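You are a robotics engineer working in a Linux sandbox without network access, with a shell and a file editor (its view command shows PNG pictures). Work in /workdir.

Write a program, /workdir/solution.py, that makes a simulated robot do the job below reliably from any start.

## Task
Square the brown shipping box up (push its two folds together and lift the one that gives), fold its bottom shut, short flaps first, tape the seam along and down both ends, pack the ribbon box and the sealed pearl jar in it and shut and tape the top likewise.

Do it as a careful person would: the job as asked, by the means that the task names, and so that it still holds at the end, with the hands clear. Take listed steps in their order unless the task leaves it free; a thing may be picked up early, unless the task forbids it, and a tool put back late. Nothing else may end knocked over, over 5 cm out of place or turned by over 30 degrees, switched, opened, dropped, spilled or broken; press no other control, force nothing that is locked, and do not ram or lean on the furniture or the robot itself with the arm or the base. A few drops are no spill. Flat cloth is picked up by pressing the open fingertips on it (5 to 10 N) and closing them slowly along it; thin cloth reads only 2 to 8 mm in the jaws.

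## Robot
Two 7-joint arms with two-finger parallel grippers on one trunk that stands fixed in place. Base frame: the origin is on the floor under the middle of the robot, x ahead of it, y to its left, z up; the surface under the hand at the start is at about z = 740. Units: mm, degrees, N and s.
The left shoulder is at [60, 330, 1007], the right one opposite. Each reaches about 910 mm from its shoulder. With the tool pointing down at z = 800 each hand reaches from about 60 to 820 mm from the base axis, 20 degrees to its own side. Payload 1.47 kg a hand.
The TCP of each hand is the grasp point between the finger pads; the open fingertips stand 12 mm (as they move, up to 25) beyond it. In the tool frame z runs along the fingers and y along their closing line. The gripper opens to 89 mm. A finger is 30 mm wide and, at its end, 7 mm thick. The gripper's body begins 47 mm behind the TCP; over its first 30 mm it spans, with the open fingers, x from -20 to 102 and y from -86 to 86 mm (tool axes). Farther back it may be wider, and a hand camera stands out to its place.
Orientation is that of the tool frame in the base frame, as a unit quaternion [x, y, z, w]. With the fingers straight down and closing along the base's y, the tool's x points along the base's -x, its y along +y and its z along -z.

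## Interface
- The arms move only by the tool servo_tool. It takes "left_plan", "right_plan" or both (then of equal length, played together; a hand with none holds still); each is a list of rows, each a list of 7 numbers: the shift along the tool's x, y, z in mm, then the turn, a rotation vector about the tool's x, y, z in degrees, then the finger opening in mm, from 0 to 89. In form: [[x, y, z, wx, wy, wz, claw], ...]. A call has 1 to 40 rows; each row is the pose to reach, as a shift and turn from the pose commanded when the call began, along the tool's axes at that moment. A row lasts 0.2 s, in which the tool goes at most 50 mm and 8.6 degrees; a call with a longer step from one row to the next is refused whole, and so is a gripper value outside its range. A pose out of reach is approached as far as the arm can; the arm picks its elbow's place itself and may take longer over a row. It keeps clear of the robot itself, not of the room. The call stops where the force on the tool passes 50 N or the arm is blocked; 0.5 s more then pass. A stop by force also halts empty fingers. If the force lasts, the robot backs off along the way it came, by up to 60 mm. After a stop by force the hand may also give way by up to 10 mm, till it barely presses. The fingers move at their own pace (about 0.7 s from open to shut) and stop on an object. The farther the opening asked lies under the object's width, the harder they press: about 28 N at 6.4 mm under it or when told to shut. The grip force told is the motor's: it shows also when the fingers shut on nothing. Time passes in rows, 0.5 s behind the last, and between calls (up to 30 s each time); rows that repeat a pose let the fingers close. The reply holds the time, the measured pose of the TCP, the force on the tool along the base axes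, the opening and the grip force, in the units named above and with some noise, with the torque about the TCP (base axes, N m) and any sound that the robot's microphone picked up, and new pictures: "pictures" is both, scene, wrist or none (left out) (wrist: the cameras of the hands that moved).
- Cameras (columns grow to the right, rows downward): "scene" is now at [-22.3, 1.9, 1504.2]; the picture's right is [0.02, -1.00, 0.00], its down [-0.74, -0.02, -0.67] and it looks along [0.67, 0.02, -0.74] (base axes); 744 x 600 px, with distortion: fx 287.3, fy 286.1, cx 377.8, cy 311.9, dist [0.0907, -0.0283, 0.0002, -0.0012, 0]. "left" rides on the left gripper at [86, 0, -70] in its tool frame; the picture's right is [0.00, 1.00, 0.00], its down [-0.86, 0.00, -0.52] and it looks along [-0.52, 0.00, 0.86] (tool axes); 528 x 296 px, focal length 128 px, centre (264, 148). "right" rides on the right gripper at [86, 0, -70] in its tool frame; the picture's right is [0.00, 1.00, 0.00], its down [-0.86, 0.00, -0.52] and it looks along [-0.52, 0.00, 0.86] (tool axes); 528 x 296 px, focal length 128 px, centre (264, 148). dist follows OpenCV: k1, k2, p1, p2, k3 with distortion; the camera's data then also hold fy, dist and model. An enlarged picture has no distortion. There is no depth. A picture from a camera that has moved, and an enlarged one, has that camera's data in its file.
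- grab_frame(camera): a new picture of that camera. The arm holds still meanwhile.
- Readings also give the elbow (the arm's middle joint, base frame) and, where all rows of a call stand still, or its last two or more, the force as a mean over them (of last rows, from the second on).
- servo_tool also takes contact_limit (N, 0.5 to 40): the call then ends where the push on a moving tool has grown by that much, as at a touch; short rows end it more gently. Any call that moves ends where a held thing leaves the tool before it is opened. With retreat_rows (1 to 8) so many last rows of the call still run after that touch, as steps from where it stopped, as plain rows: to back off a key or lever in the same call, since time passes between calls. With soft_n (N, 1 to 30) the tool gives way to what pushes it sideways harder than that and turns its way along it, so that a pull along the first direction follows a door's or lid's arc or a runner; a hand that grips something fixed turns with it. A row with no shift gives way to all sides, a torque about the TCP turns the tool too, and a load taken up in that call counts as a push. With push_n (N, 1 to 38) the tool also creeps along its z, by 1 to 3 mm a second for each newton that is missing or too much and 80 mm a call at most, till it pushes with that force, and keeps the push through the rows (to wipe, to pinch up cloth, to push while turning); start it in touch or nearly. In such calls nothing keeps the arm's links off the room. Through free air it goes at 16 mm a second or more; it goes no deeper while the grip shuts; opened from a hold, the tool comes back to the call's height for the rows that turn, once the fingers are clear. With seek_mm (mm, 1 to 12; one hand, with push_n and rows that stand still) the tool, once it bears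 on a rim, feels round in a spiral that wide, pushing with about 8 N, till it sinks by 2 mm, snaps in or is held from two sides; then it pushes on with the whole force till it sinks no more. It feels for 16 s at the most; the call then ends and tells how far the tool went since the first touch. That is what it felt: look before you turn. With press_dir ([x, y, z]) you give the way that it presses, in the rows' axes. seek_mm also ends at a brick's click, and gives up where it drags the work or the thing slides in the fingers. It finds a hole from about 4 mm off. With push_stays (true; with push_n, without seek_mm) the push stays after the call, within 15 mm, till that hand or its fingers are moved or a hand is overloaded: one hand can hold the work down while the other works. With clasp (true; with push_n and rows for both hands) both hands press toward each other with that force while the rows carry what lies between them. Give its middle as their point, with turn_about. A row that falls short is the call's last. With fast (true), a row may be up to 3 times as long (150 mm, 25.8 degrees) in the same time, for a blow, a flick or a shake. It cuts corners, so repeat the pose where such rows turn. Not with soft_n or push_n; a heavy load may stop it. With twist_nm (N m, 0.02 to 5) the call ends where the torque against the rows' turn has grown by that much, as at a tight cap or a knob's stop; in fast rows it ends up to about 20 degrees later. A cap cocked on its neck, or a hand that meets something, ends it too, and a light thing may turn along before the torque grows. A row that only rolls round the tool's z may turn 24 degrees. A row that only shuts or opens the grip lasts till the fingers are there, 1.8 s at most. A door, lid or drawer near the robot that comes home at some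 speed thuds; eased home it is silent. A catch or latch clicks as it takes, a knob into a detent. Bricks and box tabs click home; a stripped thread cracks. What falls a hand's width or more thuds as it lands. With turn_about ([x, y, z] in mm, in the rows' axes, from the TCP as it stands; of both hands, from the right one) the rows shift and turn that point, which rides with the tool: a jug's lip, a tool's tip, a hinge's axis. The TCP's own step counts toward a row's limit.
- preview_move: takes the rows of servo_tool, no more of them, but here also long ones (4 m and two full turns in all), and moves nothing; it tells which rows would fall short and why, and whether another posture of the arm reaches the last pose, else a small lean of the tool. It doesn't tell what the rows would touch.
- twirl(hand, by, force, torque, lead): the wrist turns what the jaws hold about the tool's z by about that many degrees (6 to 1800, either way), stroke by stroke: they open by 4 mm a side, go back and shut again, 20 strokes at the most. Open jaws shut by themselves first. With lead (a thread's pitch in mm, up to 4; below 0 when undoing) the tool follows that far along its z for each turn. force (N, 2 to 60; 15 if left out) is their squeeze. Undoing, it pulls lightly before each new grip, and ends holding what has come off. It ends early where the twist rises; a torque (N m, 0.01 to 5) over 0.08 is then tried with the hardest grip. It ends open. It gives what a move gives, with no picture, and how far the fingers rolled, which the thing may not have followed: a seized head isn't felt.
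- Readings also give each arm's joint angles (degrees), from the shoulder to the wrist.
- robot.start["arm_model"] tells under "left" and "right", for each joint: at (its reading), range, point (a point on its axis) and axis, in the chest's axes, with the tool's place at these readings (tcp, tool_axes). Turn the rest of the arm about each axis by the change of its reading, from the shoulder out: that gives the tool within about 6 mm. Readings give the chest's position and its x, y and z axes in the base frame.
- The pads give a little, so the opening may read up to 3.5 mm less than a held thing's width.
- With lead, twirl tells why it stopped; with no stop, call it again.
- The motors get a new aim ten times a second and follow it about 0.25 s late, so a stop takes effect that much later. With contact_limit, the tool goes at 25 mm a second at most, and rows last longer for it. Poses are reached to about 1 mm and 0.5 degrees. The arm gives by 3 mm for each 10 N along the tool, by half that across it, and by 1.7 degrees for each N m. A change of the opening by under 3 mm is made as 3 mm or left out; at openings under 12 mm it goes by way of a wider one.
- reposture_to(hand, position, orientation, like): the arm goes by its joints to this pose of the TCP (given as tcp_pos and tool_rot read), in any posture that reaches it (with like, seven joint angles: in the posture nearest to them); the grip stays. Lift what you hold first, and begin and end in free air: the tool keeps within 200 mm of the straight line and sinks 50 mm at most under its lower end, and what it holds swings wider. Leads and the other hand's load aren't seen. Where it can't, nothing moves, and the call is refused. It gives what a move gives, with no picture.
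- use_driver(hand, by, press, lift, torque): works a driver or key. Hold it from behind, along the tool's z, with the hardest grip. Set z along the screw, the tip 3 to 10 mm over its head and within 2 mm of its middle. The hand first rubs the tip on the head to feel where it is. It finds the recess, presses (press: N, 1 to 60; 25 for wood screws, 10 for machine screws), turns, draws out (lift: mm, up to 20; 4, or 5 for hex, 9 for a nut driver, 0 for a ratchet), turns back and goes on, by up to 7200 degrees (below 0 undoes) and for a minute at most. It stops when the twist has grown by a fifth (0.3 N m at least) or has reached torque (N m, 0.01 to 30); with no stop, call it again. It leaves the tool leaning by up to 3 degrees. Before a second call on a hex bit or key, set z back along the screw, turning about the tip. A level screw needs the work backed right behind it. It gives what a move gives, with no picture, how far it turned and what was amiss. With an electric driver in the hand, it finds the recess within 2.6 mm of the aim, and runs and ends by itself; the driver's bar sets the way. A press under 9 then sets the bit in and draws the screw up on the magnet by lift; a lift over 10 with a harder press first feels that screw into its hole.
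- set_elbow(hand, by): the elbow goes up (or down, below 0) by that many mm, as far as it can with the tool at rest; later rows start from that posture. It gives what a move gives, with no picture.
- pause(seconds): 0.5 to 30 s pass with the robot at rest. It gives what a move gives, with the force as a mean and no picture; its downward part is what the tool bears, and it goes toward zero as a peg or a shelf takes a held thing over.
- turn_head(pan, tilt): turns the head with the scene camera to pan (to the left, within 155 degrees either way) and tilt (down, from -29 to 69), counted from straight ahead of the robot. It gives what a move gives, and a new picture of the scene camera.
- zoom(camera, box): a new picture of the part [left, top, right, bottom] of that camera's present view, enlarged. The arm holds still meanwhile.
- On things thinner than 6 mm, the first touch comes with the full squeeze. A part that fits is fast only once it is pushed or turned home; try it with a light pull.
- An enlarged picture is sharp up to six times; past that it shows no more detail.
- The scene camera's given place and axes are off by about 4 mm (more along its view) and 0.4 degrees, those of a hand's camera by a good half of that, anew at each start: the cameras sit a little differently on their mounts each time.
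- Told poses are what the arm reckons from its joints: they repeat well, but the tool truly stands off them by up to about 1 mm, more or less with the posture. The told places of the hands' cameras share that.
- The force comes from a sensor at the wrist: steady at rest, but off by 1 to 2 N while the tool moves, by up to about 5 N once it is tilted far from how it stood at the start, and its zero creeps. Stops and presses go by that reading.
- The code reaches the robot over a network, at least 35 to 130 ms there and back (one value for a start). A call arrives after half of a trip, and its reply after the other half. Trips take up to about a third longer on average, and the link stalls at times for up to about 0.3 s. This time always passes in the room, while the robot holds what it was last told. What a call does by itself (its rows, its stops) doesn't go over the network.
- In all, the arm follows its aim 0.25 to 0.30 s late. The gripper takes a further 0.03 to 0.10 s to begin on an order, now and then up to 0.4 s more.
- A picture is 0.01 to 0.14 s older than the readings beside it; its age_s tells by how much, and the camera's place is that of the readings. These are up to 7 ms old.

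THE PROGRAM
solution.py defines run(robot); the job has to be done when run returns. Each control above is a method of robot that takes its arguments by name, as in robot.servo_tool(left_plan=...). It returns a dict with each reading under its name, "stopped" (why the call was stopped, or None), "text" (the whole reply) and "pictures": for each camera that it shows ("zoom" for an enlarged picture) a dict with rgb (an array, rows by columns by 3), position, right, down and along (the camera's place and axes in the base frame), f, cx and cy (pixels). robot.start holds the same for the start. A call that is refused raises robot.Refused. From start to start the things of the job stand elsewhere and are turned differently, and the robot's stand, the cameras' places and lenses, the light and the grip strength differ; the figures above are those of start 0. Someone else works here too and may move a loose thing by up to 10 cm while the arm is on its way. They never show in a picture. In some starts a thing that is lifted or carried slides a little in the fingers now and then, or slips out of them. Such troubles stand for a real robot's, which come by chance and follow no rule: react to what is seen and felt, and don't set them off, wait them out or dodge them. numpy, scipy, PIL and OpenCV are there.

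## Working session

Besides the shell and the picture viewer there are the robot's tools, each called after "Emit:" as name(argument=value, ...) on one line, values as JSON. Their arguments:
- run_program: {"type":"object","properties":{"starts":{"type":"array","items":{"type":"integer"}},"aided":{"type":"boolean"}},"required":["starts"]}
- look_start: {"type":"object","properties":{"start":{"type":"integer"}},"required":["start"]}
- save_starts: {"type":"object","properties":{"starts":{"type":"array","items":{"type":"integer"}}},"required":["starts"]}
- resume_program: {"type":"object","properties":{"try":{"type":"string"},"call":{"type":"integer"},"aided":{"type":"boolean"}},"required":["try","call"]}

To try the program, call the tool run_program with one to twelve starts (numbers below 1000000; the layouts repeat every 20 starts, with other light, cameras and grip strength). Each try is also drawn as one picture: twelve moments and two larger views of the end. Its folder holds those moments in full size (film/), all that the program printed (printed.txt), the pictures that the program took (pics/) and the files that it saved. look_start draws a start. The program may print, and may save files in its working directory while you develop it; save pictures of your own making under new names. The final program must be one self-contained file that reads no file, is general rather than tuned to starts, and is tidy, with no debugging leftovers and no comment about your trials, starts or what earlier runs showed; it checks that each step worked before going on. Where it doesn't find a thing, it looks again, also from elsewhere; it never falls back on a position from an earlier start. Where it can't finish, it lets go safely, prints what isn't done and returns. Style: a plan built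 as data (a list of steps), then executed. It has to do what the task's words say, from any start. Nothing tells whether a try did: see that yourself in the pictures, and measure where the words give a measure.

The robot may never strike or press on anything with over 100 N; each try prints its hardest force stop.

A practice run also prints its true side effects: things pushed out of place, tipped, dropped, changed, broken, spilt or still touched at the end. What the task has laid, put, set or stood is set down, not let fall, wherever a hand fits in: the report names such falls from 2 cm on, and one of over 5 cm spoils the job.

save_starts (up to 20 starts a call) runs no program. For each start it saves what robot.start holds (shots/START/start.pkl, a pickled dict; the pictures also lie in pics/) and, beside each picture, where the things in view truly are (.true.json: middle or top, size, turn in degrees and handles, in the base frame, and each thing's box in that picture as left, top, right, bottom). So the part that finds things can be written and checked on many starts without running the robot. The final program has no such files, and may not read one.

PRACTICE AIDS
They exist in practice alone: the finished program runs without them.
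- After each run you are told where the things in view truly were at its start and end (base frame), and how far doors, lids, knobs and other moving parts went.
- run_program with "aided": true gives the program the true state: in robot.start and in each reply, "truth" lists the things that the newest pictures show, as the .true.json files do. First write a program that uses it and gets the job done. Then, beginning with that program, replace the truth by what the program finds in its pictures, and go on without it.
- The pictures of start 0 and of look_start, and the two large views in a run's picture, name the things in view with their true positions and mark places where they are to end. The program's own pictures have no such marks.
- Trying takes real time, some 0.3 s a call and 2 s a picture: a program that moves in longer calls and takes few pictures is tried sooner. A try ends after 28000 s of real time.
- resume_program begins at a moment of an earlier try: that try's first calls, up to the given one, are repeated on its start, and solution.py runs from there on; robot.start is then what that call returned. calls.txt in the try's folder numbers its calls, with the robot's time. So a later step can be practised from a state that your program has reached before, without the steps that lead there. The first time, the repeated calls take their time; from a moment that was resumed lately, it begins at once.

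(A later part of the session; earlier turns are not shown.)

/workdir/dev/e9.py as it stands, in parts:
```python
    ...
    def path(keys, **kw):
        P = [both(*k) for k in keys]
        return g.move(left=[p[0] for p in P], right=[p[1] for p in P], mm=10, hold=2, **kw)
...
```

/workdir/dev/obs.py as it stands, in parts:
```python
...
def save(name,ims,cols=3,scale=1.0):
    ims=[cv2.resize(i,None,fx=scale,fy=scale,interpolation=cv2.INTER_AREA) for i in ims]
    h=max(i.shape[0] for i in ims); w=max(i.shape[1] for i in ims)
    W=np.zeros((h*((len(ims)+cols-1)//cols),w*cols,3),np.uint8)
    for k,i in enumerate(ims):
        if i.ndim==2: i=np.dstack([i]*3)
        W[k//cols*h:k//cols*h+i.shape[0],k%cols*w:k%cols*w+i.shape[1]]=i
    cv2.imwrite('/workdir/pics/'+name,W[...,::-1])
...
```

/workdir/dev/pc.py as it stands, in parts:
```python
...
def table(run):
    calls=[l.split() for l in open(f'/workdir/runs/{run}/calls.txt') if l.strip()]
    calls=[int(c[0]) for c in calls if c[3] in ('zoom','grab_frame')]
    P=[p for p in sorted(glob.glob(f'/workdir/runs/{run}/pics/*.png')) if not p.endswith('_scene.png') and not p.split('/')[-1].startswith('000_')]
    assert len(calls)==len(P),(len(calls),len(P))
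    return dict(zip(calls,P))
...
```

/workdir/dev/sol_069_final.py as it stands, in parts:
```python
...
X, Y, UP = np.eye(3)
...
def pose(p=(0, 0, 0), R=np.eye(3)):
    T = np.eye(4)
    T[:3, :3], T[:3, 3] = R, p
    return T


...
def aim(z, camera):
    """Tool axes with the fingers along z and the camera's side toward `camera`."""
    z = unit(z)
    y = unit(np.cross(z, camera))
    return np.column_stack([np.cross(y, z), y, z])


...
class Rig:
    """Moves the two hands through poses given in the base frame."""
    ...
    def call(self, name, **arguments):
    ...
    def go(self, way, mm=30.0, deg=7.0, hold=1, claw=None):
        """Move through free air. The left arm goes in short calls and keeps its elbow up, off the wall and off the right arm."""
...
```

```bash
cd /workdir && sed -n 900,1476p solution.py
```

```text
    for s in (-end + 7, -75, -55):
        rig.work(hand(s, ROLLER, 0), 5)
        settle(s, ROLLER, 0, (0, 1), 11.5)
    release_seam(rig, B)
    for s, lean, force in ((-10, 5, 11), (35, 15, 10), (70, 32, 8.5), (end - 9, END_LEAN, 7)):
        rig.work(hand(s, ROLLER, lean), 5, 3)
        settle(s, ROLLER, lean, (0, 1), force)
        if s == 35:
            follow_slip(s, ROLLER, lean)
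    rig.go(rig.offset(right=-80 * B[:3, 0]))
    press_seam(rig, B, top, -55)
    low = round_edge(s, ROLLER, END_LEAN, 7) - TAIL - 2
    rig.heard = ""
    for z, lower in ((ROLLER, low / 2), (low / 2, low)):
        settle(s, z, END_LEAN, (1, 0), 6.3)
        rig.work(hand(s, lower, END_LEAN), 4)
    unrolled = "rip" in rig.heard
    for lean in (47, 43, 39):
        rig.work(hand(s + 2, low, lean), 3, 2)
        if "snap" in rig.heard or gun.push(B, lean)[0] > 8 or gun.pried():
            break
    rig.work(hand(s + 28, low, 40), 4, 3)
    shift[1] = 0
    rig.go(hand(s + 28, 50, 25))
    release_seam(rig, B)
    if not unrolled:
        raise Failed("no tape was heard to unroll on the far wall")


# ---------------------------------------------------------------- fetching a fallen gun back
# It lies on its plate, stands on its roll or lies flipped. The yard is a free place on the table for righting it.

GUN_MIDDLE = vec(-150, 45, 0)


def level(v):
    return v * (1, 1, 0)


def fallen_grip(G):
    """The hand's pose over the roll of a standing gun, or round the handle of one that lies."""
    point = carry(G, ROLL_MIDDLE - 2 * UP) + 49 * UP if abs(G[2, 2]) < 0.5 else carry(G, (-210, 31, 0)) + 2 * UP
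    return pose(point, aim(-UP, vec(*cs((yaw_of(G) + 70) % 180 - 70), 0)))


def push_gun(rig, G, yard, camera):
    """Press the shut fingers on the gun's roll and slide it to the yard."""
    shift = level(yard[:3, 3] - carry(G, GUN_MIDDLE))
    hand = placed(leaning(-unit(shift), 20, camera), (0, 0, TIP[2]), carry(G, ROLL_MIDDLE) - 15 * unit(shift) + (53 - 26 * abs(G[2, 2])) * UP)
    rig.go([{"left": shifted(hand, height * UP)} for height in (200, 60)], claw={"left": 0})
    if not rig.feel({"left": shifted(hand, -10 * UP)}, 3.0) or gap(rig.at("left"), hand)[0] > 14:
        raise Failed("the gun was not felt under the fingers")
    rig.work(rig.offset(left=-6 * UP), hold=0)
    rig.work(rig.offset(left=shift))
    rig.go(rig.offset(left=100 * UP))


def lead_gun(rig, way, width):
    """Take hold of the gun with the hand at the first of these poses, lead it through the others and let go."""
    rig.go([{"left": shifted(way[0], height * UP)} for height in (200, 70)], claw={"left": width + 32})
    if rig.feel({"left": way[0]}, 4.0, 5.0):
        raise Failed("the fingers met something at the gun")
    try:
        rig.grip("left", width - 5)
        if not rig.holds("left", width):
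            raise Failed("the gun is not between the fingers")
        rig.work([{"left": T} for T in way[1:]], 12, 6)
    finally:
        rig.grip("left", width + 32)
    rig.go({"left": rig.aimed["left"] @ pose((0, 0, -70))}, 15)


def swing_gun(rig, G, yard, goal):
    """Slide the lying gun to the yard, turn it there as far as the wrist can and, if that is enough, slide it on to the goal."""
    hand, wanted = fallen_grip(G), (yaw_of(goal) - yaw_of(G) + 180) % 360 - 180
    angle = np.clip(wanted, -100 - yaw_of(hand), 140 - yaw_of(hand))
    middle = spot(*carry(G, GUN_MIDDLE)[:2], TABLE, 0)
    way = [hand] + [yard @ spot(0, 0, 0, a) @ np.linalg.inv(middle) @ hand for a in np.linspace(0, angle, 2 + int(abs(angle) / 15))]
    lead_gun(rig, way + [shifted(way[-1], level(carry(goal, GUN_MIDDLE) - yard[:3, 3]) * (angle == wanted))], HANDLE)


def tip_gun(rig, G, yard):
    """Slide the standing gun to the yard and lean it over, so that it settles on its plate."""
    foot = spot(*carry(G, ROLL_MIDDLE - GUN_AXIS * UP)[:2], TABLE, yaw_of(G))
    goal = yard @ spot(0, 0, 0, yaw_of(G)) @ pose((45, 60, 0))
    lead_gun(rig, [fallen_grip(G)] + [goal @ pose(R=turn(X, a)) @ np.linalg.inv(foot) @ fallen_grip(G) for a in range(0, 41, 10)], 54)


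def flip_gun(rig, G):
    """Hang the flipped gun by the end of its handle, swing its nose through and lay it down the other way."""
    def hand(along, height, lean):
        return spot(*carry(G, (-270, 31, 0))[:2], TABLE, yaw_of(G)) @ pose((along, 0, height), leaning(X, lean, -X))

    down = [hand(282 * s - 25 * c, 282 * c + 31 * s, -30 * c) for c, s in map(cs, range(10, 91, 10))]
    lead_gun(rig, [hand(0, 29, 0), hand(20, 260, 30), hand(20, 305, 30), hand(20, 305, -30), *down], HANDLE)


# ---------------------------------------------------------------- making room
# A footprint is a set of points on the table; its clearance is their least distance from anything in the way.

def patch(x, y):
    return block(*(np.linspace(a, b, int((b - a) / 12) + 2) for a, b in (x, y)), [0])


FLAT = patch((-131, 131), (-171, 171))
PUSH_LANE = patch((-33, 33), (-330, 262))
ROLL_LANE = patch((-168, 168), (-78, 78))
OPEN_BOX = patch((-108, 108), (-136, 136))
FINGER_ROOM = np.vstack([patch((-15, 15), (-50, -35)), patch((-15, 15), (35, 50))])
CAMERA_ROOM = patch((-60, 105), (-25, 25))
HAND_ROOM = np.vstack([patch((-30, 30), (-82, 82)), CAMERA_ROOM])
YARD = np.vstack([drum(0, 0, 165, [0]), HAND_ROOM + 135 * X])
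FOOTPRINTS = {"tape gun": np.vstack([drum(-104, 60, 54, [0]), block((12,), (-13, 50), [0]), block((-296,), (20, 42), [0]), block((-170,), (-3,), [0])]),
              "ribbon box": block((-50, 50), (-24, 24), [0]), "pearl jar": drum(0, 0, 27, [0])}


def cells(points):
    index = np.rint((points[..., :2] - AREA[0, 0, :2]) / CELL).astype(int)
    return np.clip(index, 0, np.array(AREA.shape[:2]) - 1)


def covered(*solids):
    mask = np.zeros(AREA.shape[:2], np.uint8)
    for solid in solids:
        cv2.fillConvexPoly(mask, cv2.convexHull(cells(solid)[:, ::-1].astype(np.int32)), 1)
    return mask > 0


def morph(mask, operation, size):
    return cv2.morphologyEx(mask.astype(np.uint8), operation, np.ones((size, size), np.uint8)) > 0


def distances(taken):
    """How far each cell lies outside what is taken; inside it, that is below 0."""
    outside, inside = (cv2.distanceTransform(mask.astype(np.uint8), cv2.DIST_L2, 5).clip(0, 200) for mask in (~taken, taken))
    return (outside - inside) * CELL


def clearance(room, footprint, T):
    return room[tuple(cells(carry(T, footprint)).T)].min()


class Bench:
    """The table: its near edge, what is fixed on it, and where the loose things lie."""

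    def __init__(self, view, things):
        self.things = things
        self.edge, bare, pale = chart(view)
        solids = [carry(T, solid) for name, T in things.items() for solids in THINGS[name]["parts"].values() for solid in solids]
        solids += [carry(T, FOOTPRINTS[name] + (TABLE + z - T[2, 3]) * UP) for name, T in things.items() if name in FOOTPRINTS for z in (0, 30, 60)]
        known = morph(view.level(view.outline(solids), AREA) > 0, cv2.MORPH_DILATE, 5)
        other = ~bare & ~known & (AREA[..., 0] > self.edge + 15)
        other |= pale & morph(other, cv2.MORPH_CLOSE, 11)       # white paper among print; elsewhere it is a sheen on the table
        self.fixed = morph(morph(other, cv2.MORPH_CLOSE, 3), cv2.MORPH_OPEN, 3)
        beyond = (AREA[..., 0] < 540) & (AREA[..., 1] > 480)    # the left wall runs on where the picture ends
        self.fixed[beyond] = (beyond & (self.fixed[np.abs(AREA[:, 0, 0] - 620) < 120].mean(0) > 0.5))[beyond]
        ahead = self.fixed & (np.abs(AREA[..., 1] - 100) < 200) & (AREA[..., 0] > self.edge + 200)
        self.foot = AREA[ahead][:, 0].min(initial=AREA[-1, 0, 0])
        self.view, self.printed = view, morph(view.colours["brown"] > -0.5, cv2.MORPH_DILATE, 5)

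    def unprinted(self, view):
        """A later view of the head camera, in which the boxes printed on the leaflet do not count as card."""
        behind = view.outline([block((self.foot - 5, 3000), (-1500, 1500), [TABLE])]) > 0
        view.colours["card"][behind] = (view.colours["brown"] * self.view.level(~self.printed, view.rays()))[behind]
        return view

    def loose(self, without):
        return covered(*(carry(self.things[name], FOOTPRINTS[name]) for name in self.things if name in FOOTPRINTS and name not in without))

    def site(self, stance, y):
        """Where the box stands to be taped: the gun has to pass between it and the leaflet, and the arm before it."""
        x = np.clip(self.foot - (185 if stance == INVERTED else 220), self.edge + 115, 445)
        return spot(x, y, TABLE, -np.clip((425 - x) / 4, 0, 13))

    def yard(self, box):
        """The roomiest place left of the standing box, and the room all round."""
        room = distances(self.fixed | self.loose(("tape gun",)) | covered(carry(box, patch((-108, 108), (-78, 78)))))
        places = [pose(point) for point in block(max(420, self.edge + 160) + vec(0, 20, 40), np.arange(box[1, 3] + 160, 560, 10), [TABLE])]
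        return max(places, key=lambda T: min(clearance(room, YARD, T), 40)), room

    def grasp(self, name, W, box=None, without=()):
        """The ware's frame, turned for the roomiest grasp, and how much room the box and the loose things leave the hand."""
        fixed, low = distances(self.fixed), distances(self.loose((name, *without)))
        tall = distances(covered(*([] if box is None else [carry(box, OPEN_BOX)])))
        outward = np.degrees(np.arctan2(W[1, 3] + 330, W[0, 3] - 60))
        twists = np.arange(-105, 106, 15) if name == "pearl jar" else (yaw_of(W) - outward) % 180 - vec(0, 180)
        options = []
        for twist in twists[np.abs(twists) < 125]:
            frame = spot(*W[:3, 3], outward + twist)
            hand = frame @ pose(WARES[name]["grip"][:3, 3])
            room = min(clearance(low, FINGER_ROOM, hand) + 5, clearance(tall, HAND_ROOM, hand), 25)
            options.append((min(room, clearance(fixed, HAND_ROOM, hand)), -abs(twist), len(options), frame, room))
        return max(options)[-2:]

    def slide(self, room, goal):
        """A free way for the flat box to the goal, as a list of frames, or None."""
        start = self.things["flat box"]
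        least = min(10, clearance(room, FLAT, start))
        for dx, dy in sorted(block(range(-100, 61, 20), range(-80, 81, 20), [0])[:, :2].tolist(), key=np.linalg.norm):
            way = [shifted(blend(start, goal, k), vec(dx, dy, 0) * min(1, 3 * k, 3 - 3 * k)) for k in np.linspace(0, 1, 13)]
            if all(clearance(room, FLAT, F) >= least and F[0, 3] > min(start[0, 3], self.edge + 90) - 1 for F in way):
                return way
        return None

    def layout(self, without, moves):
        """The flat box's way, the line of the push and the standing box's y, with those wares set aside; or None.

        The more moves have been made already, the rather the flat box stays where it is.
        """
        room, start = distances(self.fixed | self.loose(without)), self.things["flat box"]
        sites = {}
        for y in range(0, 141, 20):
            hands = [self.grasp(name, self.things[name], self.site(UPRIGHT, y), (*without, *list(WARES)[:k]))[1]
                     for k, name in enumerate(WARES) if name not in without]
            free = min(*(clearance(room, ROLL_LANE, self.site(stance, y)) for stance in (INVERTED, UPRIGHT)), *hands, 25)
            if free >= 10:
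                sites[y] = 4 * free - abs(y - 60) / 4
        options = []
        frames = [spot(x, y, TABLE, yaw) for x in np.arange(max(340, self.edge + 100), 521, 15) for y in range(-30, 211, 15) for yaw in range(-15, 16, 5)]
        for F in frames + [start] * bool(abs(yaw_of(start)) < 18 and start[0, 3] > self.edge + 90):
            flat, needed = clearance(room, FLAT, F) + 5, 10 if F is start and moves > 1 else 12
            cost = (gap(F, start)[0] + abs(F[0, 3] - 430) + abs(F[1, 3] - 120)) / 10 + abs(yaw_of(F)) + (25 + 15 * moves) * (F is not start)
            for line in range(-40, 41, 20) if flat >= needed else ():
                free = min(flat, clearance(room, PUSH_LANE + line * X, F), 30)
                if free >= needed and carry(F, block([line], (-190, 190), [0]))[:, 0].min() > self.edge + 35:
                    options.append((cost + abs(line) / 3 - 4 * free, len(options), F, line))
        for _, _, F, line in sorted(options)[:60]:
            tube = F @ pose((0, -100, 0))
            ys = [y for y in sites if all(clearance(room, ROLL_LANE, blend(tube, self.site(INVERTED, y), k)) >= 10 for k in (0.3, 0.5, 0.7))]
            if ys and (way := [] if F is start else self.slide(room, F)) is not None:
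                return way, line, max(ys, key=sites.get)
        return None

    def lay_by(self, name, way, line, y):
        """The nearest place for a ware that is out of the way of all the work."""
        F = way[-1] if way else self.things["flat box"]
        needed = [carry(T, FLAT) for T in (*way, F, self.things["flat box"])] + [carry(F, PUSH_LANE + line * X), carry(self.site(UPRIGHT, y), 1.7 * OPEN_BOX)]
        room = distances(self.fixed | self.loose((name,)) | covered(*needed) | (AREA[..., 0] < self.edge))
        places = AREA[(AREA[..., 0] < 650) & (AREA[..., 1] < y - 100) & (AREA[..., 1] > -450)]
        worth = np.minimum(room[tuple(cells(places).T)], 85) - np.linalg.norm(places - self.things[name][:3, 3], axis=1) / 20
        return places[np.argmax(worth)]


# ---------------------------------------------------------------- the job

class Job:
    """What is known of the work, and its steps. A step that fails can be begun again."""

    def __init__(self, robot):
        self.rig = Rig(robot)
        self.eyes = Eyes(self.rig)
        self.bench = self.line = self.y = self.box = self.put_down = None
        self.lifted, self.strips, self.gun_astray = set(), set(), False
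        self.stance, self.meant, self.sealed, self.flaps = LYING, LYING, False, np.zeros(4)

    @property
    def top(self):
        return self.stance + RIM

    # ---- looking

    def seek(self, name, view=None):
        """Find a loose thing: in the head camera, else in the hands' cameras, else with the head turned."""
        where = (AREA[..., 0] > self.bench.edge) & ~self.bench.fixed if self.bench else AREA[..., 0] > 200
        for side in (None, *SIDES):
            if (T := find(self.eyes.wrist(side) if side else view or self.eyes.wide(), name, where)) is not None:
                return T
        for pan in (30, -30):
            self.eyes.turn(pan)
            T = find(self.eyes.zoom(AREA.reshape(-1, 3)), name, where)
            self.eyes.turn()
            if T is not None:
                return T
        raise Failed(f"the {name} is not to be seen")

    def close_look(self, side, name, T):
        """Find a thing again from the hand that hovers over it."""
        near = (np.linalg.norm(AREA - T[:3, 3], axis=2) < 260) & (AREA[..., 0] > self.bench.edge) & ~self.bench.fixed
        found = find(self.eyes.wrist(side), name, near)
        return self.seek(name) if found is None else found

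    def reach(self, side, name, grip, opening):
        """Bring the open fingers round a loose thing, watching on the way down that it stays put. Gives its frame."""
        rig, T, mark = self.rig, self.seek(name), THINGS[name]["mark"]
        for _ in range(4):
            hand = grip(T)
            for height in (160, 65):
                rig.go({side: shifted(hand, height * UP)}, claw={side: opening})
                now = self.close_look(side, name, T)
                if np.linalg.norm(carry(now, mark) - carry(T, mark)) > 14:
                    break
            else:
                if rig.feel({side: hand}, 4.0, 5.0):
                    raise Failed(f"the fingers met something at the {name}")
                return T
            T = now
            rig.go([{side: shifted(H, 160 * UP)} for H in unwound(hand, grip(T))])
        raise Failed(f"the {name} does not stay put")

    def box_view(self, B, half, height):
        return self.bench.unprinted(self.eyes.zoom(carry(B, block((-half, half), (-half, half), (0, height)))))

    def watch(self, solids, B):
        """Have the hands' next approach make sure that nobody has moved the box."""
        def model(shift):
            return parts_at({"card": solids}, B @ spot(*shift[:2], 0, shift[2]))

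        def confirm():
            view = self.box_view(B, 220, 150)
            shift, _ = view.fit(model, (0, 0, 0), (30, 30, 8))
            (before, area), (after, _) = view.match(model((0, 0, 0))), view.match(model(shift))
            if after - before > 0.05 * area:
                raise Failed("the box has been moved")

        self.rig.confirm = confirm

    def look_at_box(self):
        """Find the standing box; after a roll it may be in either stance."""
        self.rig.park()
        for half in (190, 330):
            view = self.box_view(self.box, half, 200)
            fits = [(fit, stance) for stance in {self.stance, self.meant} if (fit := find_box(view, self.box, stance, self.sealed, self.flaps))]
            if fits:
                (_, self.box, skew, flaps), self.stance = max(fits, key=lambda found: found[0][0])
                self.meant, self.flaps[2:] = self.stance, flaps[2:]
                if abs(skew) > 25:
                    raise Failed("the box is not square")
                return self.watch(box_solids(self.stance, self.sealed, skew, self.flaps), self.box)
        raise Failed("the box is not to be seen as it should stand")

    def lies_in_box(self, name):
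        """Look into the open box with the right hand's camera."""
        self.rig.go({"right": self.box @ pose((-80, 0, 290), aim(-UP, X))})
        inside = covered(carry(self.box, block((-LONG / 2, LONG / 2), (-SHORT / 2, SHORT / 2), [0])))
        view = self.eyes.wrist("right")
        view.colours["navy"] = -np.maximum(view.colours["brown"], 2 * view.colours["green"] - 1)     # the lid glares from above
        W = find(view, name, inside)
        return W is not None and inside[tuple(cells(W[:3, 3]))]

    # ---- steps

    def get_ready(self):
        rig = self.rig
        rig.go({side: shifted(rig.aimed[side], UP * max(0, 1090 - rig.aimed[side][2, 3])) for side in SIDES})
        for side in SIDES:
            rig.reposture(side)
        self.eyes.turn()
        self.eyes.wide()
        self.eyes.calibrate()

    def make_room(self):
        """Slide the flat box to where the hands have room at its folds; wares that leave none are set aside."""
        for moves in range(7):
            self.rig.park()
            view = self.eyes.wide()
            self.bench = Bench(view, {name: self.seek(name, view) for name in THINGS})
            for aside in ((), *zip(WARES), tuple(WARES)):
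                if layout := self.bench.layout(aside, moves):
                    break
            else:
                raise Failed("there is no room for the box")
            way, self.line, self.y = layout
            if aside:
                self.set_aside(aside[0], self.bench.lay_by(aside[0], *layout))
            elif way:
                self.watch(THINGS["flat box"]["parts"]["card"], way[0])
                drag(self.rig, [F for F in way if gap(F, way[0])[1] < 62])
            else:
                return
        raise Failed("the flat box does not come to its place")

    def square_up(self):
        if self.box is not None:
            with suppress(Failed):
                return self.look_at_box()
        self.make_room()
        F = self.bench.things["flat box"]
        if (F := find(self.box_view(F, 230, 0), "flat box", np.linalg.norm(AREA - F[:3, 3], axis=2) < 15)) is None:
            raise Failed("the flat box has been moved")
        self.watch(THINGS["flat box"]["parts"]["card"], F)
        self.box = F @ pose((0, -100, 0))
        square(self.rig, F, self.line)
        self.look_at_box()

    def move_box(self, goal, stance, way, hold_at):
        self.meant = stance
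        roll(self.rig, self.box, self.stance, goal, stance, way, vec(*hold_at))
        self.box = goal
        self.look_at_box()
        if self.stance != stance:
            raise Failed("the box has not turned")

    def turn_box(self, stance, way, hold_at):
        """Roll the box a quarter turn into that stance."""
        self.look_at_box()
        if self.stance != stance:
            site, self.flaps = self.bench.site(INVERTED, self.y), np.zeros(4)
            if way > 0 and cramped(self.box):
                self.move_box(site, self.stance, 0, (0, 0, 15))
            self.move_box(site, stance, way, hold_at)

    def bring_to_site(self):
        """Look at the box, and carry it to where it can be taped if it stands elsewhere."""
        self.look_at_box()
        site = self.bench.site(self.stance, self.y)
        x, y, _ = self.box[:3, 3] - site[:3, 3]
        if abs(x) > 14 or abs(y) > 30 or gap(self.box, site)[1] > 7:
            self.move_box(site, self.stance, 0, (0, 0, 25))

    def shut_short(self):
        self.look_at_box()
        fold_short(self.rig, self.box, self.top)
        self.flaps[:2] = 90

    def shut_long(self):
        self.look_at_box()
        if self.flaps[2:].min() < -22:
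            raise_long(self.rig, self.box, self.top, self.flaps[2:].min() - 5)
            self.flaps[2:] = 5
            self.look_at_box()
        fold_long(self.rig, self.box, self.top, -25)
        self.flaps[2:] = 48

    def open_wide(self):
        if self.flaps[2:].min() > -22:
            self.bring_to_site()
        else:
            self.look_at_box()
        flare_long(self.rig, self.box, self.top)
        self.flaps[2:] = -57
        self.look_at_box()
        if self.flaps[2:].max() > -38:
            raise Failed("the long flaps do not stay open")

    def pick_up(self, name, box=None):
        """Take hold of a ware with the right hand. Gives the hand's pose."""
        rig, ware = self.rig, WARES[name]
        self.bench.things[name] = self.reach("right", name, lambda W: self.bench.grasp(name, W, box)[0] @ ware["grip"], ware["width"] + 22)
        hand = rig.aimed["right"]
        rig.grip("right", ware["width"] - 4)
        if not rig.holds("right", ware["width"]):
            raise Failed(f"the {name} is not between the fingers")
        self.lifted.add(name)
        self.put_down = lambda: self.deliver(name, hand, 230) if rig.holds("right", ware["width"]) else None
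        return hand

    def deliver(self, name, goal, height):
        """Take the held ware up, across at that height over the hand's goal, and set it down there."""
        rig = self.rig
        rig.go([rig.offset(right=UP * (goal[2, 3] + height - rig.aimed["right"][2, 3])), {"right": shifted(goal, height * UP)}], 25, 6)
        set_down(rig, name, goal)

    def set_aside(self, name, place):
        hand = self.pick_up(name)
        self.deliver(name, shifted(hand, place - self.bench.things[name][:3, 3]), 80)

    def pack(self, name):
        self.look_at_box()
        if not (name in self.lifted and self.lies_in_box(name)):
            self.rig.park()
            hand, goal = self.pick_up(name, self.box), self.box @ WARES[name]["place"] @ WARES[name]["grip"]
            self.rig.go([{"right": shifted(T, 215 * UP)} for T in unwound(hand, goal)], 25, 6)
            self.rig.confirm()
            set_down(self.rig, name, goal)
            if not self.lies_in_box(name):
                raise Failed(f"the {name} is not in the box")
        del self.bench.things[name]

    def tidy_gun(self):
        """If the gun has slipped out or could not be taken, lay it on its plate and slide it back to its place."""
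        rig, (yard, room) = self.rig, self.bench.yard(self.box)
        goals = {1: self.bench.things["tape gun"], 0: yard, -1: yard @ placed(turn(UP, 180) @ FLIPPED, vec(-135, 31, 0), 27 * UP)}
        for _ in range(8 * self.gun_astray):
            rig.park()
            view = self.eyes.zoom(block((200, 800), (self.box[1, 3], 700), [TABLE]))
            view.colours["roll"][view.outline([carry(self.box, block((-108, 108), (-60, 60), (0, self.top)))]) > 0] = 0     # not the tape on the box
            G = self.seek("fallen gun", view)
            facing, hand, middle = round(G[2, 2]), fallen_grip(G), carry(G, GUN_MIDDLE)
            there = np.all(np.less(gap(G, goals[facing]), (30, 10)))
            if there and facing > 0:
                self.gun_astray = False
                return
            if middle[1] < self.box[1, 3]:
                raise Failed("the gun lies beyond the box")
            if there:
                flip_gun(rig, G)
            elif (clearance(room, HAND_ROOM, hand) < 5 or hand[0, 3] < 280) and np.linalg.norm(middle - yard[:3, 3]) > 70:
                camera = max(range(-90, 121, 30), key=lambda a: min(clearance(room, CAMERA_ROOM, spot(*carry(G, ROLL_MIDDLE), a)), 10) - abs(a) / 50)
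                push_gun(rig, G, yard, vec(*cs(camera), 0))
            elif facing:
                swing_gun(rig, G, yard, goals[facing])
            else:
                tip_gun(rig, G, yard)
        if self.gun_astray:
            raise Failed("the gun does not come back to its place")

    def seam_taped(self):
        self.look_at_box()
        return tape_contrast(self.box_view(self.box, 150, self.top), self.box, self.top) > 0.035

    def tape(self):
        if self.stance not in self.strips:
            self.use_gun()
        if not self.seam_taped():
            self.strips.remove(self.stance)
            raise Failed("the tape does not cover the seam")
        self.sealed = True

    def use_gun(self):
        rig, things, had_fallen = self.rig, self.bench.things, self.gun_astray
        self.tidy_gun()
        self.bring_to_site()
        self.gun_astray = True
        G = self.reach("left", "tape gun", lambda G: G @ GUN_GRIP, 54)
        gun = Gun(rig, self.eyes)
        if not had_fallen:
            things["tape gun"] = G

        def put_down():
            if rig.aimed["right"][2, 3] < TABLE + self.top + 40:
                release_seam(rig, self.box)
            if gun.held():
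                gun.put_back(things["tape gun"], self.box, self.top)
                self.gun_astray = False

        self.put_down = put_down
        gun.bring(G, self.box, self.top)
        tape_seam(rig, gun, self.box, self.top)
        self.strips.add(self.stance)
        self.flaps[2:] = 90
        put_down()

    def let_go(self):
        """Get the hands free and clear, whatever they were doing."""
        for release in (self.put_down, self.rig.park) * 2:
            self.rig.aimed = {side: self.rig.at(side) for side in SIDES}
            with suppress(Failed):
                release and release()
        self.put_down = None


PLAN = [
    ("get ready", Job.get_ready),
    ("square the box up", Job.square_up),
    ("stand it bottom up", Job.turn_box, INVERTED, 1, (-15, 0, 15)),
    ("fold the bottom's short flaps", Job.shut_short),
    ("fold the bottom's long flaps", Job.shut_long),
    ("tape the bottom", Job.tape),
    ("have the gun in its place", Job.tidy_gun),
    ("lay the box on its end", Job.turn_box, LYING, -1, (12, 0, 25)),
    ("stand it upright", Job.turn_box, UPRIGHT, -1, (42, 0, 35)),
    ("open its top wide", Job.open_wide),
    ("pack the ribbon box", Job.pack, "ribbon box"),
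    ("pack the pearl jar", Job.pack, "pearl jar"),
    ("fold the top's short flaps", Job.shut_short),
    ("fold the top's long flaps", Job.shut_long),
    ("tape the top", Job.tape),
    ("have the gun in its place", Job.tidy_gun),
]
ATTEMPTS = 6


def run(robot):
    job = Job(robot)
    for number, (title, step, *arguments) in enumerate(PLAN):
        for _ in range(ATTEMPTS):
            try:
                step(job, *arguments)
                job.put_down = None
                break
            except Failed as trouble:
                print(f"{title}: {trouble}")
                job.let_go()
        else:
            print("Not done:", "; ".join(title for title, *_ in PLAN[number:]))
            return
    print("The box is packed and taped.")
```

```bash
cd /workdir; cat src/build.sh; cat dev/pc.py; ls runs | grep ^069; for d in runs/069_*/; do echo $d $(tail -n1 $d/calls.txt | cut -c1-120); done
```

```text
#!/bin/bash
# build.sh            -> final program
# build.sh dev 'STEPS=3' [state.pkl] -> with dev hooks
cd /workdir/src; cat geo.py rig.py eyes.py acts.py bench.py job.py > /workdir/solution.py
if [ "$1" = dev ]; then cat hooks.py >> /workdir/solution.py; echo "$2" >> /workdir/solution.py
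  if [ -n "$3" ]; then python3 -c "import sys,zlib,base64; print('RESUME =',repr(base64.b64encode(zlib.compress(open(sys.argv[1],'rb').read())).decode()))" /workdir/$3 >> /workdir/solution.py; fi
fi
python3 -m py_compile /workdir/solution.py && echo ok
"""pc.py RUN call... : picture file taken at that call (final-build runs too)."""
import sys, glob
def table(run):
    calls=[l.split() for l in open(f'/workdir/runs/{run}/calls.txt') if l.strip()]
    calls=[int(c[0]) for c in calls if c[3] in ('zoom','grab_frame')]
    P=[p for p in sorted(glob.glob(f'/workdir/runs/{run}/pics/*.png')) if not p.endswith('_scene.png') and not p.split('/')[-1].startswith('000_')]
    assert len(calls)==len(P),(len(calls),len(P))
    return dict(zip(calls,P))
if __name__=='__main__':
    T=table(sys.argv[1])
    print(*(T[max(k for k in T if k<=int(n))] for n in sys.argv[2:]))
069_start152
069_start153
069_start154
069_start155
069_start156
069_start157
069_start158
069_start159
069_start163
069_start166
069_start167
069_start169
runs/069_start152/ 477 895.5 s zoom
runs/069_start153/ 466 834.7 s zoom
runs/069_start154/ 489 876.6 s zoom
runs/069_start155/ 515 935.2 s zoom
runs/069_start156/ 476 858.2 s zoom
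runs/069_start157/ 486 871.3 s zoom
runs/069_start158/ 482 893.2 s zoom
runs/069_start159/ 457 828.9 s zoom
runs/069_start163/ 475 890.6 s zoom
runs/069_start166/ 444 795.1 s zoom
runs/069_start167/ 530 930.5 s zoom
runs/069_start169/ 506 906.5 s zoom
```

```bash
cd /workdir && cat runs/069_start169/printed.txt; sed -n 100,124p runs/069_start169/calls.txt | cut -c1-260; ls runs/069_start169; python3 dev/pc.py 069_start169 104 113 120; ls -t pics | head -3
```

```text
fold the bottom's short flaps: stopped in row 23 (left hand): the force on the tool passed its limit at 53 N (the readings are from after the stop); the commanded pose is now the measured one
The box is packed and taped.
100 187.0 s servo_tool
101 188.9 s servo_tool
102 190.5 s servo_tool
103 192.3 s servo_tool
104 192.4 s zoom
105 193.8 s servo_tool
106 195.0 s servo_tool
107 200.0 s servo_tool
108 201.8 s servo_tool
109 203.4 s servo_tool
110 205.0 s servo_tool
111 206.0 s servo_tool
112 209.4 s servo_tool
113 209.5 s zoom
114 212.0 s servo_tool
115 213.6 s servo_tool
116 215.3 s servo_tool
117 217.1 s servo_tool
118 218.7 s servo_tool
119 220.2 s servo_tool
120 220.3 s zoom
121 221.7 s servo_tool
122 222.9 s servo_tool
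123 229.8 s servo_tool
124 233.4 s servo_tool
calls.txt
film
film.png
pics
printed.txt
solution.py
/workdir/runs/069_start169/pics/130_zoom.png /workdir/runs/069_start169/pics/140_zoom.png /workdir/runs/069_start169/pics/148_zoom.png
m1.png
ends.png
t12.png
```

```bash
cd /workdir && cat dev/mont.py | head -20; python3 - <<'E'
from PIL import Image
import sys
sys.path.insert(0,'dev')
from pc import table
T=table('069_start169')
ks=[k for k in T if 85<=k<=135]
print([(k,T[k].split('/')[-1]) for k in ks])
ims=[Image.open(T[k]).convert('RGB').resize((620,500)) for k in ks][:6]
W=Image.new('RGB',(620*3,500*2))
for i,m in enumerate(ims): W.paste(m,(620*(i%3),500*(i//3)))
W.save('pics/m2.png')
E
```

```text
import sys
from PIL import Image, ImageDraw
# usage: mont.py out cols [scale] files...
out,cols=sys.argv[1],int(sys.argv[2]); fs=sys.argv[3:]; sc=1.0
try: sc=float(fs[0]); fs=fs[1:]
except ValueError: pass
ims=[Image.open(f).convert('RGB') for f in fs]
ims=[i.resize((int(i.width*sc),int(i.height*sc)),Image.LANCZOS) for i in ims]
w=max(i.width for i in ims)
rows=[ims[k:k+cols] for k in range(0,len(ims),cols)]
W=Image.new('RGB',(w*cols,sum(max(i.height for i in r) for r in rows)))
y=0;n=0
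for r in rows:
    for j,i in enumerate(r):
        ImageDraw.Draw(i).text((3,3),fs[n].split('/')[-1],fill=(255,255,0)); n+=1
        W.paste(i,(j*w,y))
    y+=max(i.height for i in r)
W.save(out)
[(97, '121_zoom.png'), (98, '122_zoom.png'), (104, '130_zoom.png'), (113, '140_zoom.png'), (120, '148_zoom.png'), (132, '162_zoom.png'), (135, '165_zoom.png')]
```

View /workdir/pics/m2.png

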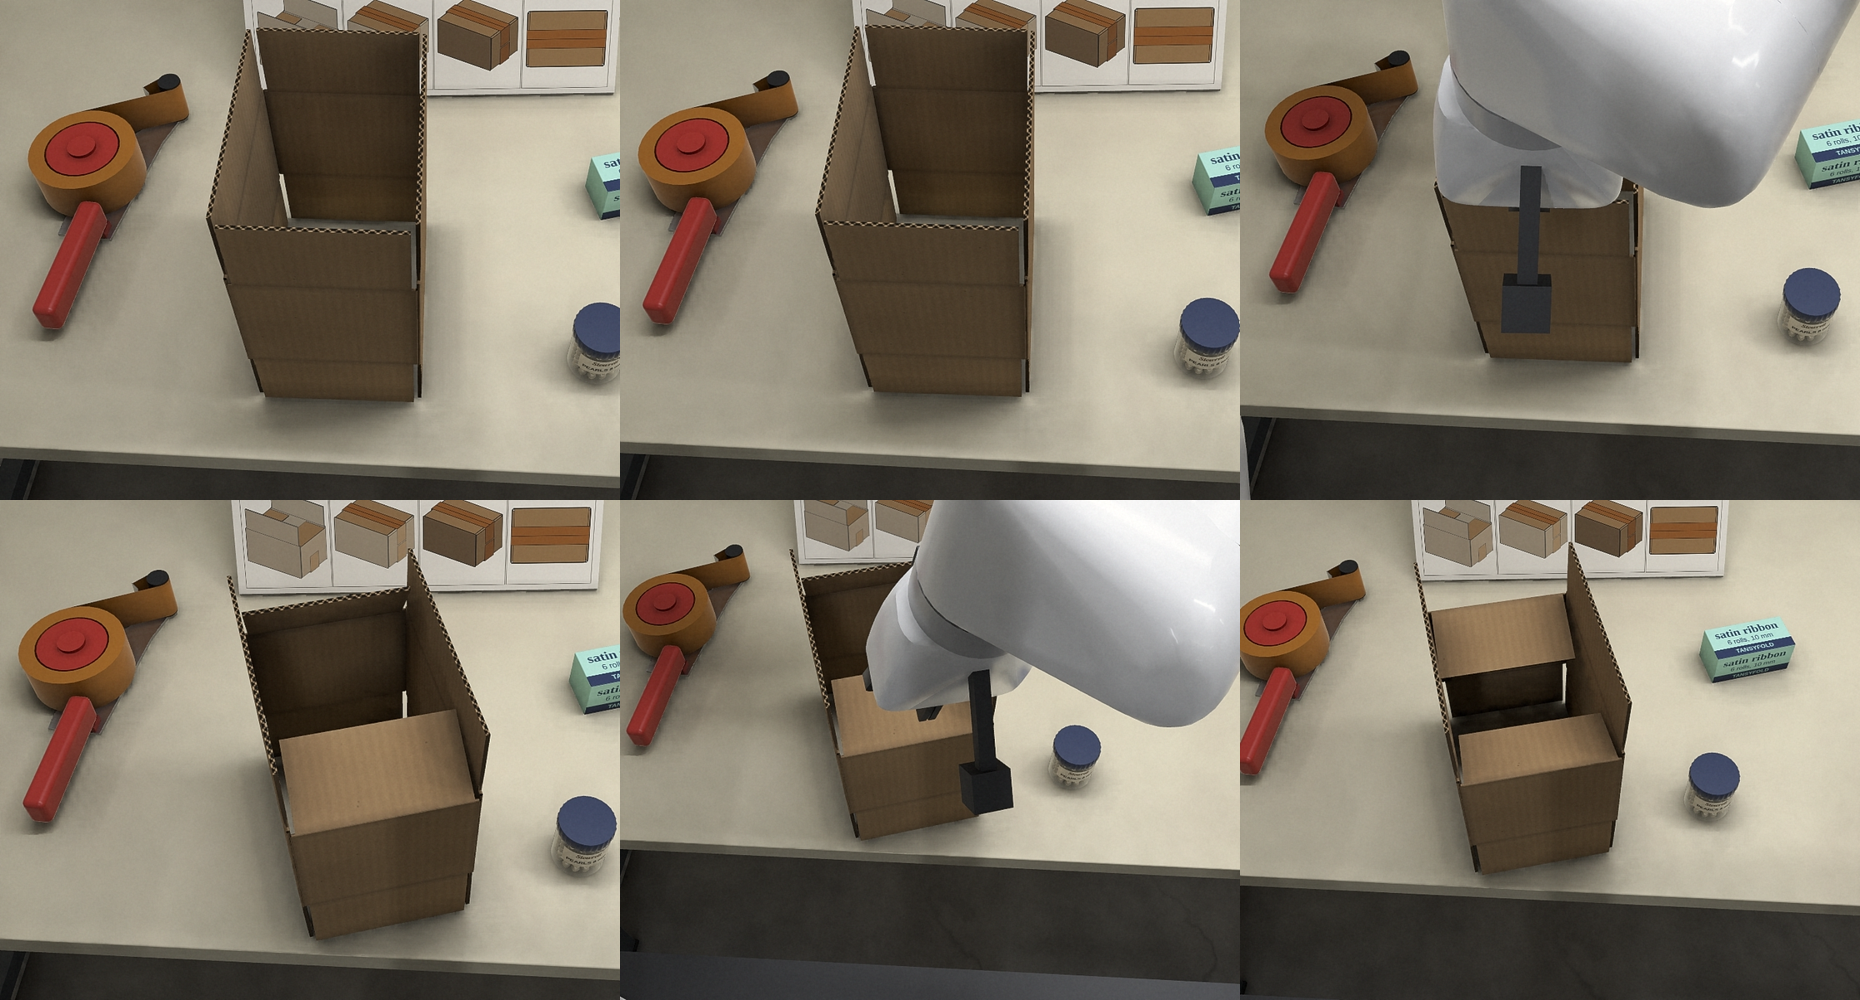

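```bash
cd /workdir && cat > src/x9.py <<'E'


def run(robot):
    rig = Rig(robot)
    rig.go({"left": pose((640, 70, 985), aim(-UP, X))}, claw={"left": 89})
    p = rig.call("zoom", camera="left", box=[164, 70, 364, 200])["pictures"]["zoom"]
    cv2.imwrite("behind.png", p["rgb"][::-1, ::-1, ::-1])
    print("camera", np.round(p["position"]))
E
cat src/geo.py src/rig.py src/x9.py > solution.py && python3 -m py_compile solution.py && echo ok
```

```text
ok
```

Emit:
resume_program(try="069_start166", call=444)

```text
start 166: the program ran to its end; ended at 801 s after 4 calls; force stops 0; side effects: none; picture: runs/070_start166/film.png
truly, at the start (base frame, mm): ribbon box middle [508.0, -362.0, 764.0], turned -164.0 degrees; brown shipping box inside top [445.0, -21.0, 813.0], turned -85.0 degrees; sealed pearl jar middle [306.0, -368.0, 771.0], turned 107.0 degrees; yarn peg middle [495.0, -565.0, 789.0], turned 90.0 degrees; yarn peg middle [545.0, -565.0, 789.0], turned 90.0 degrees; yarn peg middle [445.0, -565.0, 789.0], turned 90.0 degrees; brown shipping box left wall middle [497.0, 14.0, 748.0], turned to 2.0 degrees (shut 90.0, open 0.0); brown shipping box left bottom flap middle [405.0, 5.0, 748.0], turned to 0.0 degrees (shut 90.0, open 0.0); brown shipping box back wall middle [512.0, -155.0, 751.0], turned to 178.0 degrees (shut 90.0, open 0.0); yarn peg middle [395.0, -565.0, 789.0], turned 90.0 degrees; brown shipping box front bottom flap middle [403.0, -25.0, 742.0], turned to 0.0 degrees (shut 90.0, open 0.0); brown shipping box back bottom flap middle [416.0, -164.0, 751.0], turned to 0.0 degrees (shut 90.0, open 0.0); brown shipping box left top flap middle [589.0, 22.0, 748.0], turned to 0.0 degrees (shut 90.0, open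 0.0); brown shipping box back top flap middle [608.0, -147.0, 751.0], turned to 0.0 degrees (shut 90.0, open 0.0); brown shipping box front top flap middle [595.0, -7.0, 742.0], turned to 0.0 degrees (shut 90.0, open 0.0); peg block middle [470.0, -592.0, 752.0], turned -90.0 degrees
truly, at the end (base frame, mm): brown shipping box middle [442.0, 134.0, 802.0], turned -2.0 degrees; ribbon box middle [483.0, 59.0, 771.0], turned -92.0 degrees; brown shipping box inside top [440.0, 62.0, 748.0], turned -2.0 degrees; sealed pearl jar middle [426.0, 58.0, 777.0], turned 120.0 degrees; brown shipping box right top flap middle [509.0, 59.0, 859.0], turned to 90.9 degrees (shut 90.0, open 0.0); brown shipping box right wall middle [545.0, 59.0, 802.0], turned to 87.2 degrees (shut 90.0, open 0.0); brown shipping box back top flap middle [445.0, 26.0, 863.0], turned to 90.4 degrees (shut 90.0, open 0.0); leaflet middle [796.0, -5.0, 873.0], turned -89.0 degrees; brown shipping box front top flap middle [441.0, 98.0, 863.0], turned to 90.3 degrees (shut 90.0, open 0.0); brown shipping box back wall middle [444.0, -10.0, 802.0], turned to 92.8 degrees (shut 90.0, open 0.0); brown shipping box left top flap middle [377.0, 66.0, 859.0], turned to 90.2 degrees (shut 90.0, open 0.0); brown shipping box back bottom flap middle [445.0, 26.0, 742.0], turned to 90.0 degrees (shut 90.0, open 0.0); brown shipping box front bottom flap middle [441.0, 98.0, 742.0], turned to 90.0 degrees (shut 90.0, open 0.0); red tape gun middle [542.0, 327.0, 769.0], turned -17.0 degrees; brown shipping box left wall middle [341.0, 65.0, 802.0], turned to 87.2 degrees (shut 90.0, open 0.0); brown shipping box left bottom flap middle [377.0, 66.0, 745.0], turned to 89.7 degrees (shut 90.0, open 0.0)
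truly, parts that move: brown shipping box left wall turns from 90 (shut) to 0 (open) degrees: 2 at the start, 2 to 135 on the way, 87.2 at the end; brown shipping box left bottom flap turns from 90 (shut) to 0 (open) degrees: 0 at the start, 0 to 168.9 on the way, 89.7 at the end; brown shipping box back wall turns from 90 (shut) to 0 (open) degrees: 178 at the start, 45 to 178 on the way, 92.8 at the end; brown shipping box front bottom flap turns from 90 (shut) to 0 (open) degrees: 0 at the start, 0 to 90.4 on the way, 90 at the end; brown shipping box back bottom flap turns from 90 (shut) to 0 (open) degrees: 0 at the start, 0 to 90.4 on the way, 90 at the end; brown shipping box left top flap turns from 90 (shut) to 0 (open) degrees: 0 at the start, 0 to 162.9 on the way, 90.2 at the end; brown shipping box back top flap turns from 90 (shut) to 0 (open) degrees: 0 at the start, -108.5 to 90.4 on the way, 90.4 at the end; brown shipping box front top flap turns from 90 (shut) to 0 (open) degrees: 0 at the start, -107.9 to 90.4 on the way, 90.3 at the end
camera [ 726.   70. 1056.]
```

View /workdir/runs/070_start166/behind.png

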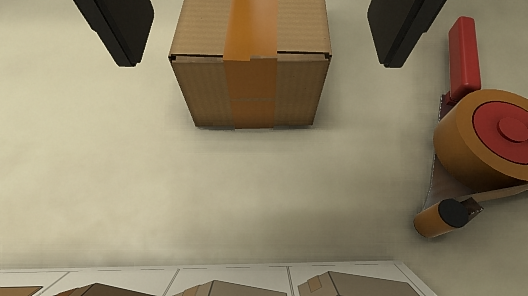

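```bash
cd /workdir && sed -i 's/pose((640, 70, 985)/pose((610, 70, 960)/; s/box=\[164, 70, 364, 200\]/box=[184, 112, 344, 202]/' src/x9.py && cat src/geo.py src/rig.py src/x9.py > solution.py && python3 -m py_compile solution.py && echo ok
```

```text
ok
```

Emit:
resume_program(try="069_start166", call=444)

```text
start 166: the program ran to its end; ended at 801 s after 4 calls; force stops 0; side effects: none; picture: runs/071_start166/film.png
truly, at the start (base frame, mm): ribbon box middle [508.0, -362.0, 764.0], turned -164.0 degrees; brown shipping box inside top [445.0, -21.0, 813.0], turned -85.0 degrees; sealed pearl jar middle [306.0, -368.0, 771.0], turned 107.0 degrees; yarn peg middle [495.0, -565.0, 789.0], turned 90.0 degrees; yarn peg middle [545.0, -565.0, 789.0], turned 90.0 degrees; yarn peg middle [445.0, -565.0, 789.0], turned 90.0 degrees; brown shipping box left wall middle [497.0, 14.0, 748.0], turned to 2.0 degrees (shut 90.0, open 0.0); brown shipping box left bottom flap middle [405.0, 5.0, 748.0], turned to 0.0 degrees (shut 90.0, open 0.0); brown shipping box back wall middle [512.0, -155.0, 751.0], turned to 178.0 degrees (shut 90.0, open 0.0); yarn peg middle [395.0, -565.0, 789.0], turned 90.0 degrees; brown shipping box front bottom flap middle [403.0, -25.0, 742.0], turned to 0.0 degrees (shut 90.0, open 0.0); brown shipping box back bottom flap middle [416.0, -164.0, 751.0], turned to 0.0 degrees (shut 90.0, open 0.0); brown shipping box left top flap middle [589.0, 22.0, 748.0], turned to 0.0 degrees (shut 90.0, open 0.0); brown shipping box back top flap middle [608.0, -147.0, 751.0], turned to 0.0 degrees (shut 90.0, open 0.0); brown shipping box front top flap middle [595.0, -7.0, 742.0], turned to 0.0 degrees (shut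 90.0, open 0.0); peg block middle [470.0, -592.0, 752.0], turned -90.0 degrees
truly, at the end (base frame, mm): brown shipping box middle [442.0, 134.0, 802.0], turned -2.0 degrees; brown shipping box right top flap middle [509.0, 59.0, 859.0], turned to 90.9 degrees (shut 90.0, open 0.0); brown shipping box right wall middle [545.0, 59.0, 802.0], turned to 87.2 degrees (shut 90.0, open 0.0); brown shipping box back top flap middle [445.0, 26.0, 863.0], turned to 90.4 degrees (shut 90.0, open 0.0); brown shipping box front top flap middle [441.0, 98.0, 863.0], turned to 90.3 degrees (shut 90.0, open 0.0); leaflet middle [796.0, -5.0, 873.0], turned -89.0 degrees; brown shipping box back wall middle [444.0, -10.0, 802.0], turned to 92.8 degrees (shut 90.0, open 0.0); brown shipping box left top flap middle [377.0, 66.0, 859.0], turned to 90.2 degrees (shut 90.0, open 0.0); brown shipping box left wall middle [341.0, 65.0, 802.0], turned to 87.2 degrees (shut 90.0, open 0.0); red tape gun middle [542.0, 327.0, 769.0], turned -17.0 degrees; yarn peg middle [395.0, -565.0, 789.0], turned 90.0 degrees; yarn peg middle [445.0, -565.0, 789.0], turned 90.0 degrees; yarn peg middle [495.0, -565.0, 789.0], turned 90.0 degrees; yarn peg middle [545.0, -565.0, 789.0], turned 90.0 degrees
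truly, parts that move: brown shipping box left wall turns from 90 (shut) to 0 (open) degrees: 2 at the start, 2 to 87.2 on the way, 87.2 at the end; brown shipping box left bottom flap turns from 90 (shut) to 0 (open) degrees: 0 at the start, 0 to 0 on the way, 0 at the end; brown shipping box back wall turns from 90 (shut) to 0 (open) degrees: 178 at the start, 92.8 to 178 on the way, 92.8 at the end; brown shipping box front bottom flap turns from 90 (shut) to 0 (open) degrees: 0 at the start, 0 to 0 on the way, 0 at the end; brown shipping box back bottom flap turns from 90 (shut) to 0 (open) degrees: 0 at the start, 0 to 90 on the way, 90 at the end; brown shipping box left top flap turns from 90 (shut) to 0 (open) degrees: 0 at the start, 0 to 90.2 on the way, 90.2 at the end; brown shipping box back top flap turns from 90 (shut) to 0 (open) degrees: 0 at the start, 0 to 90.4 on the way, 90.4 at the end; brown shipping box front top flap turns from 90 (shut) to 0 (open) degrees: 0 at the start, 0 to 90.3 on the way, 90.3 at the end
camera [ 696.   71. 1032.]
```

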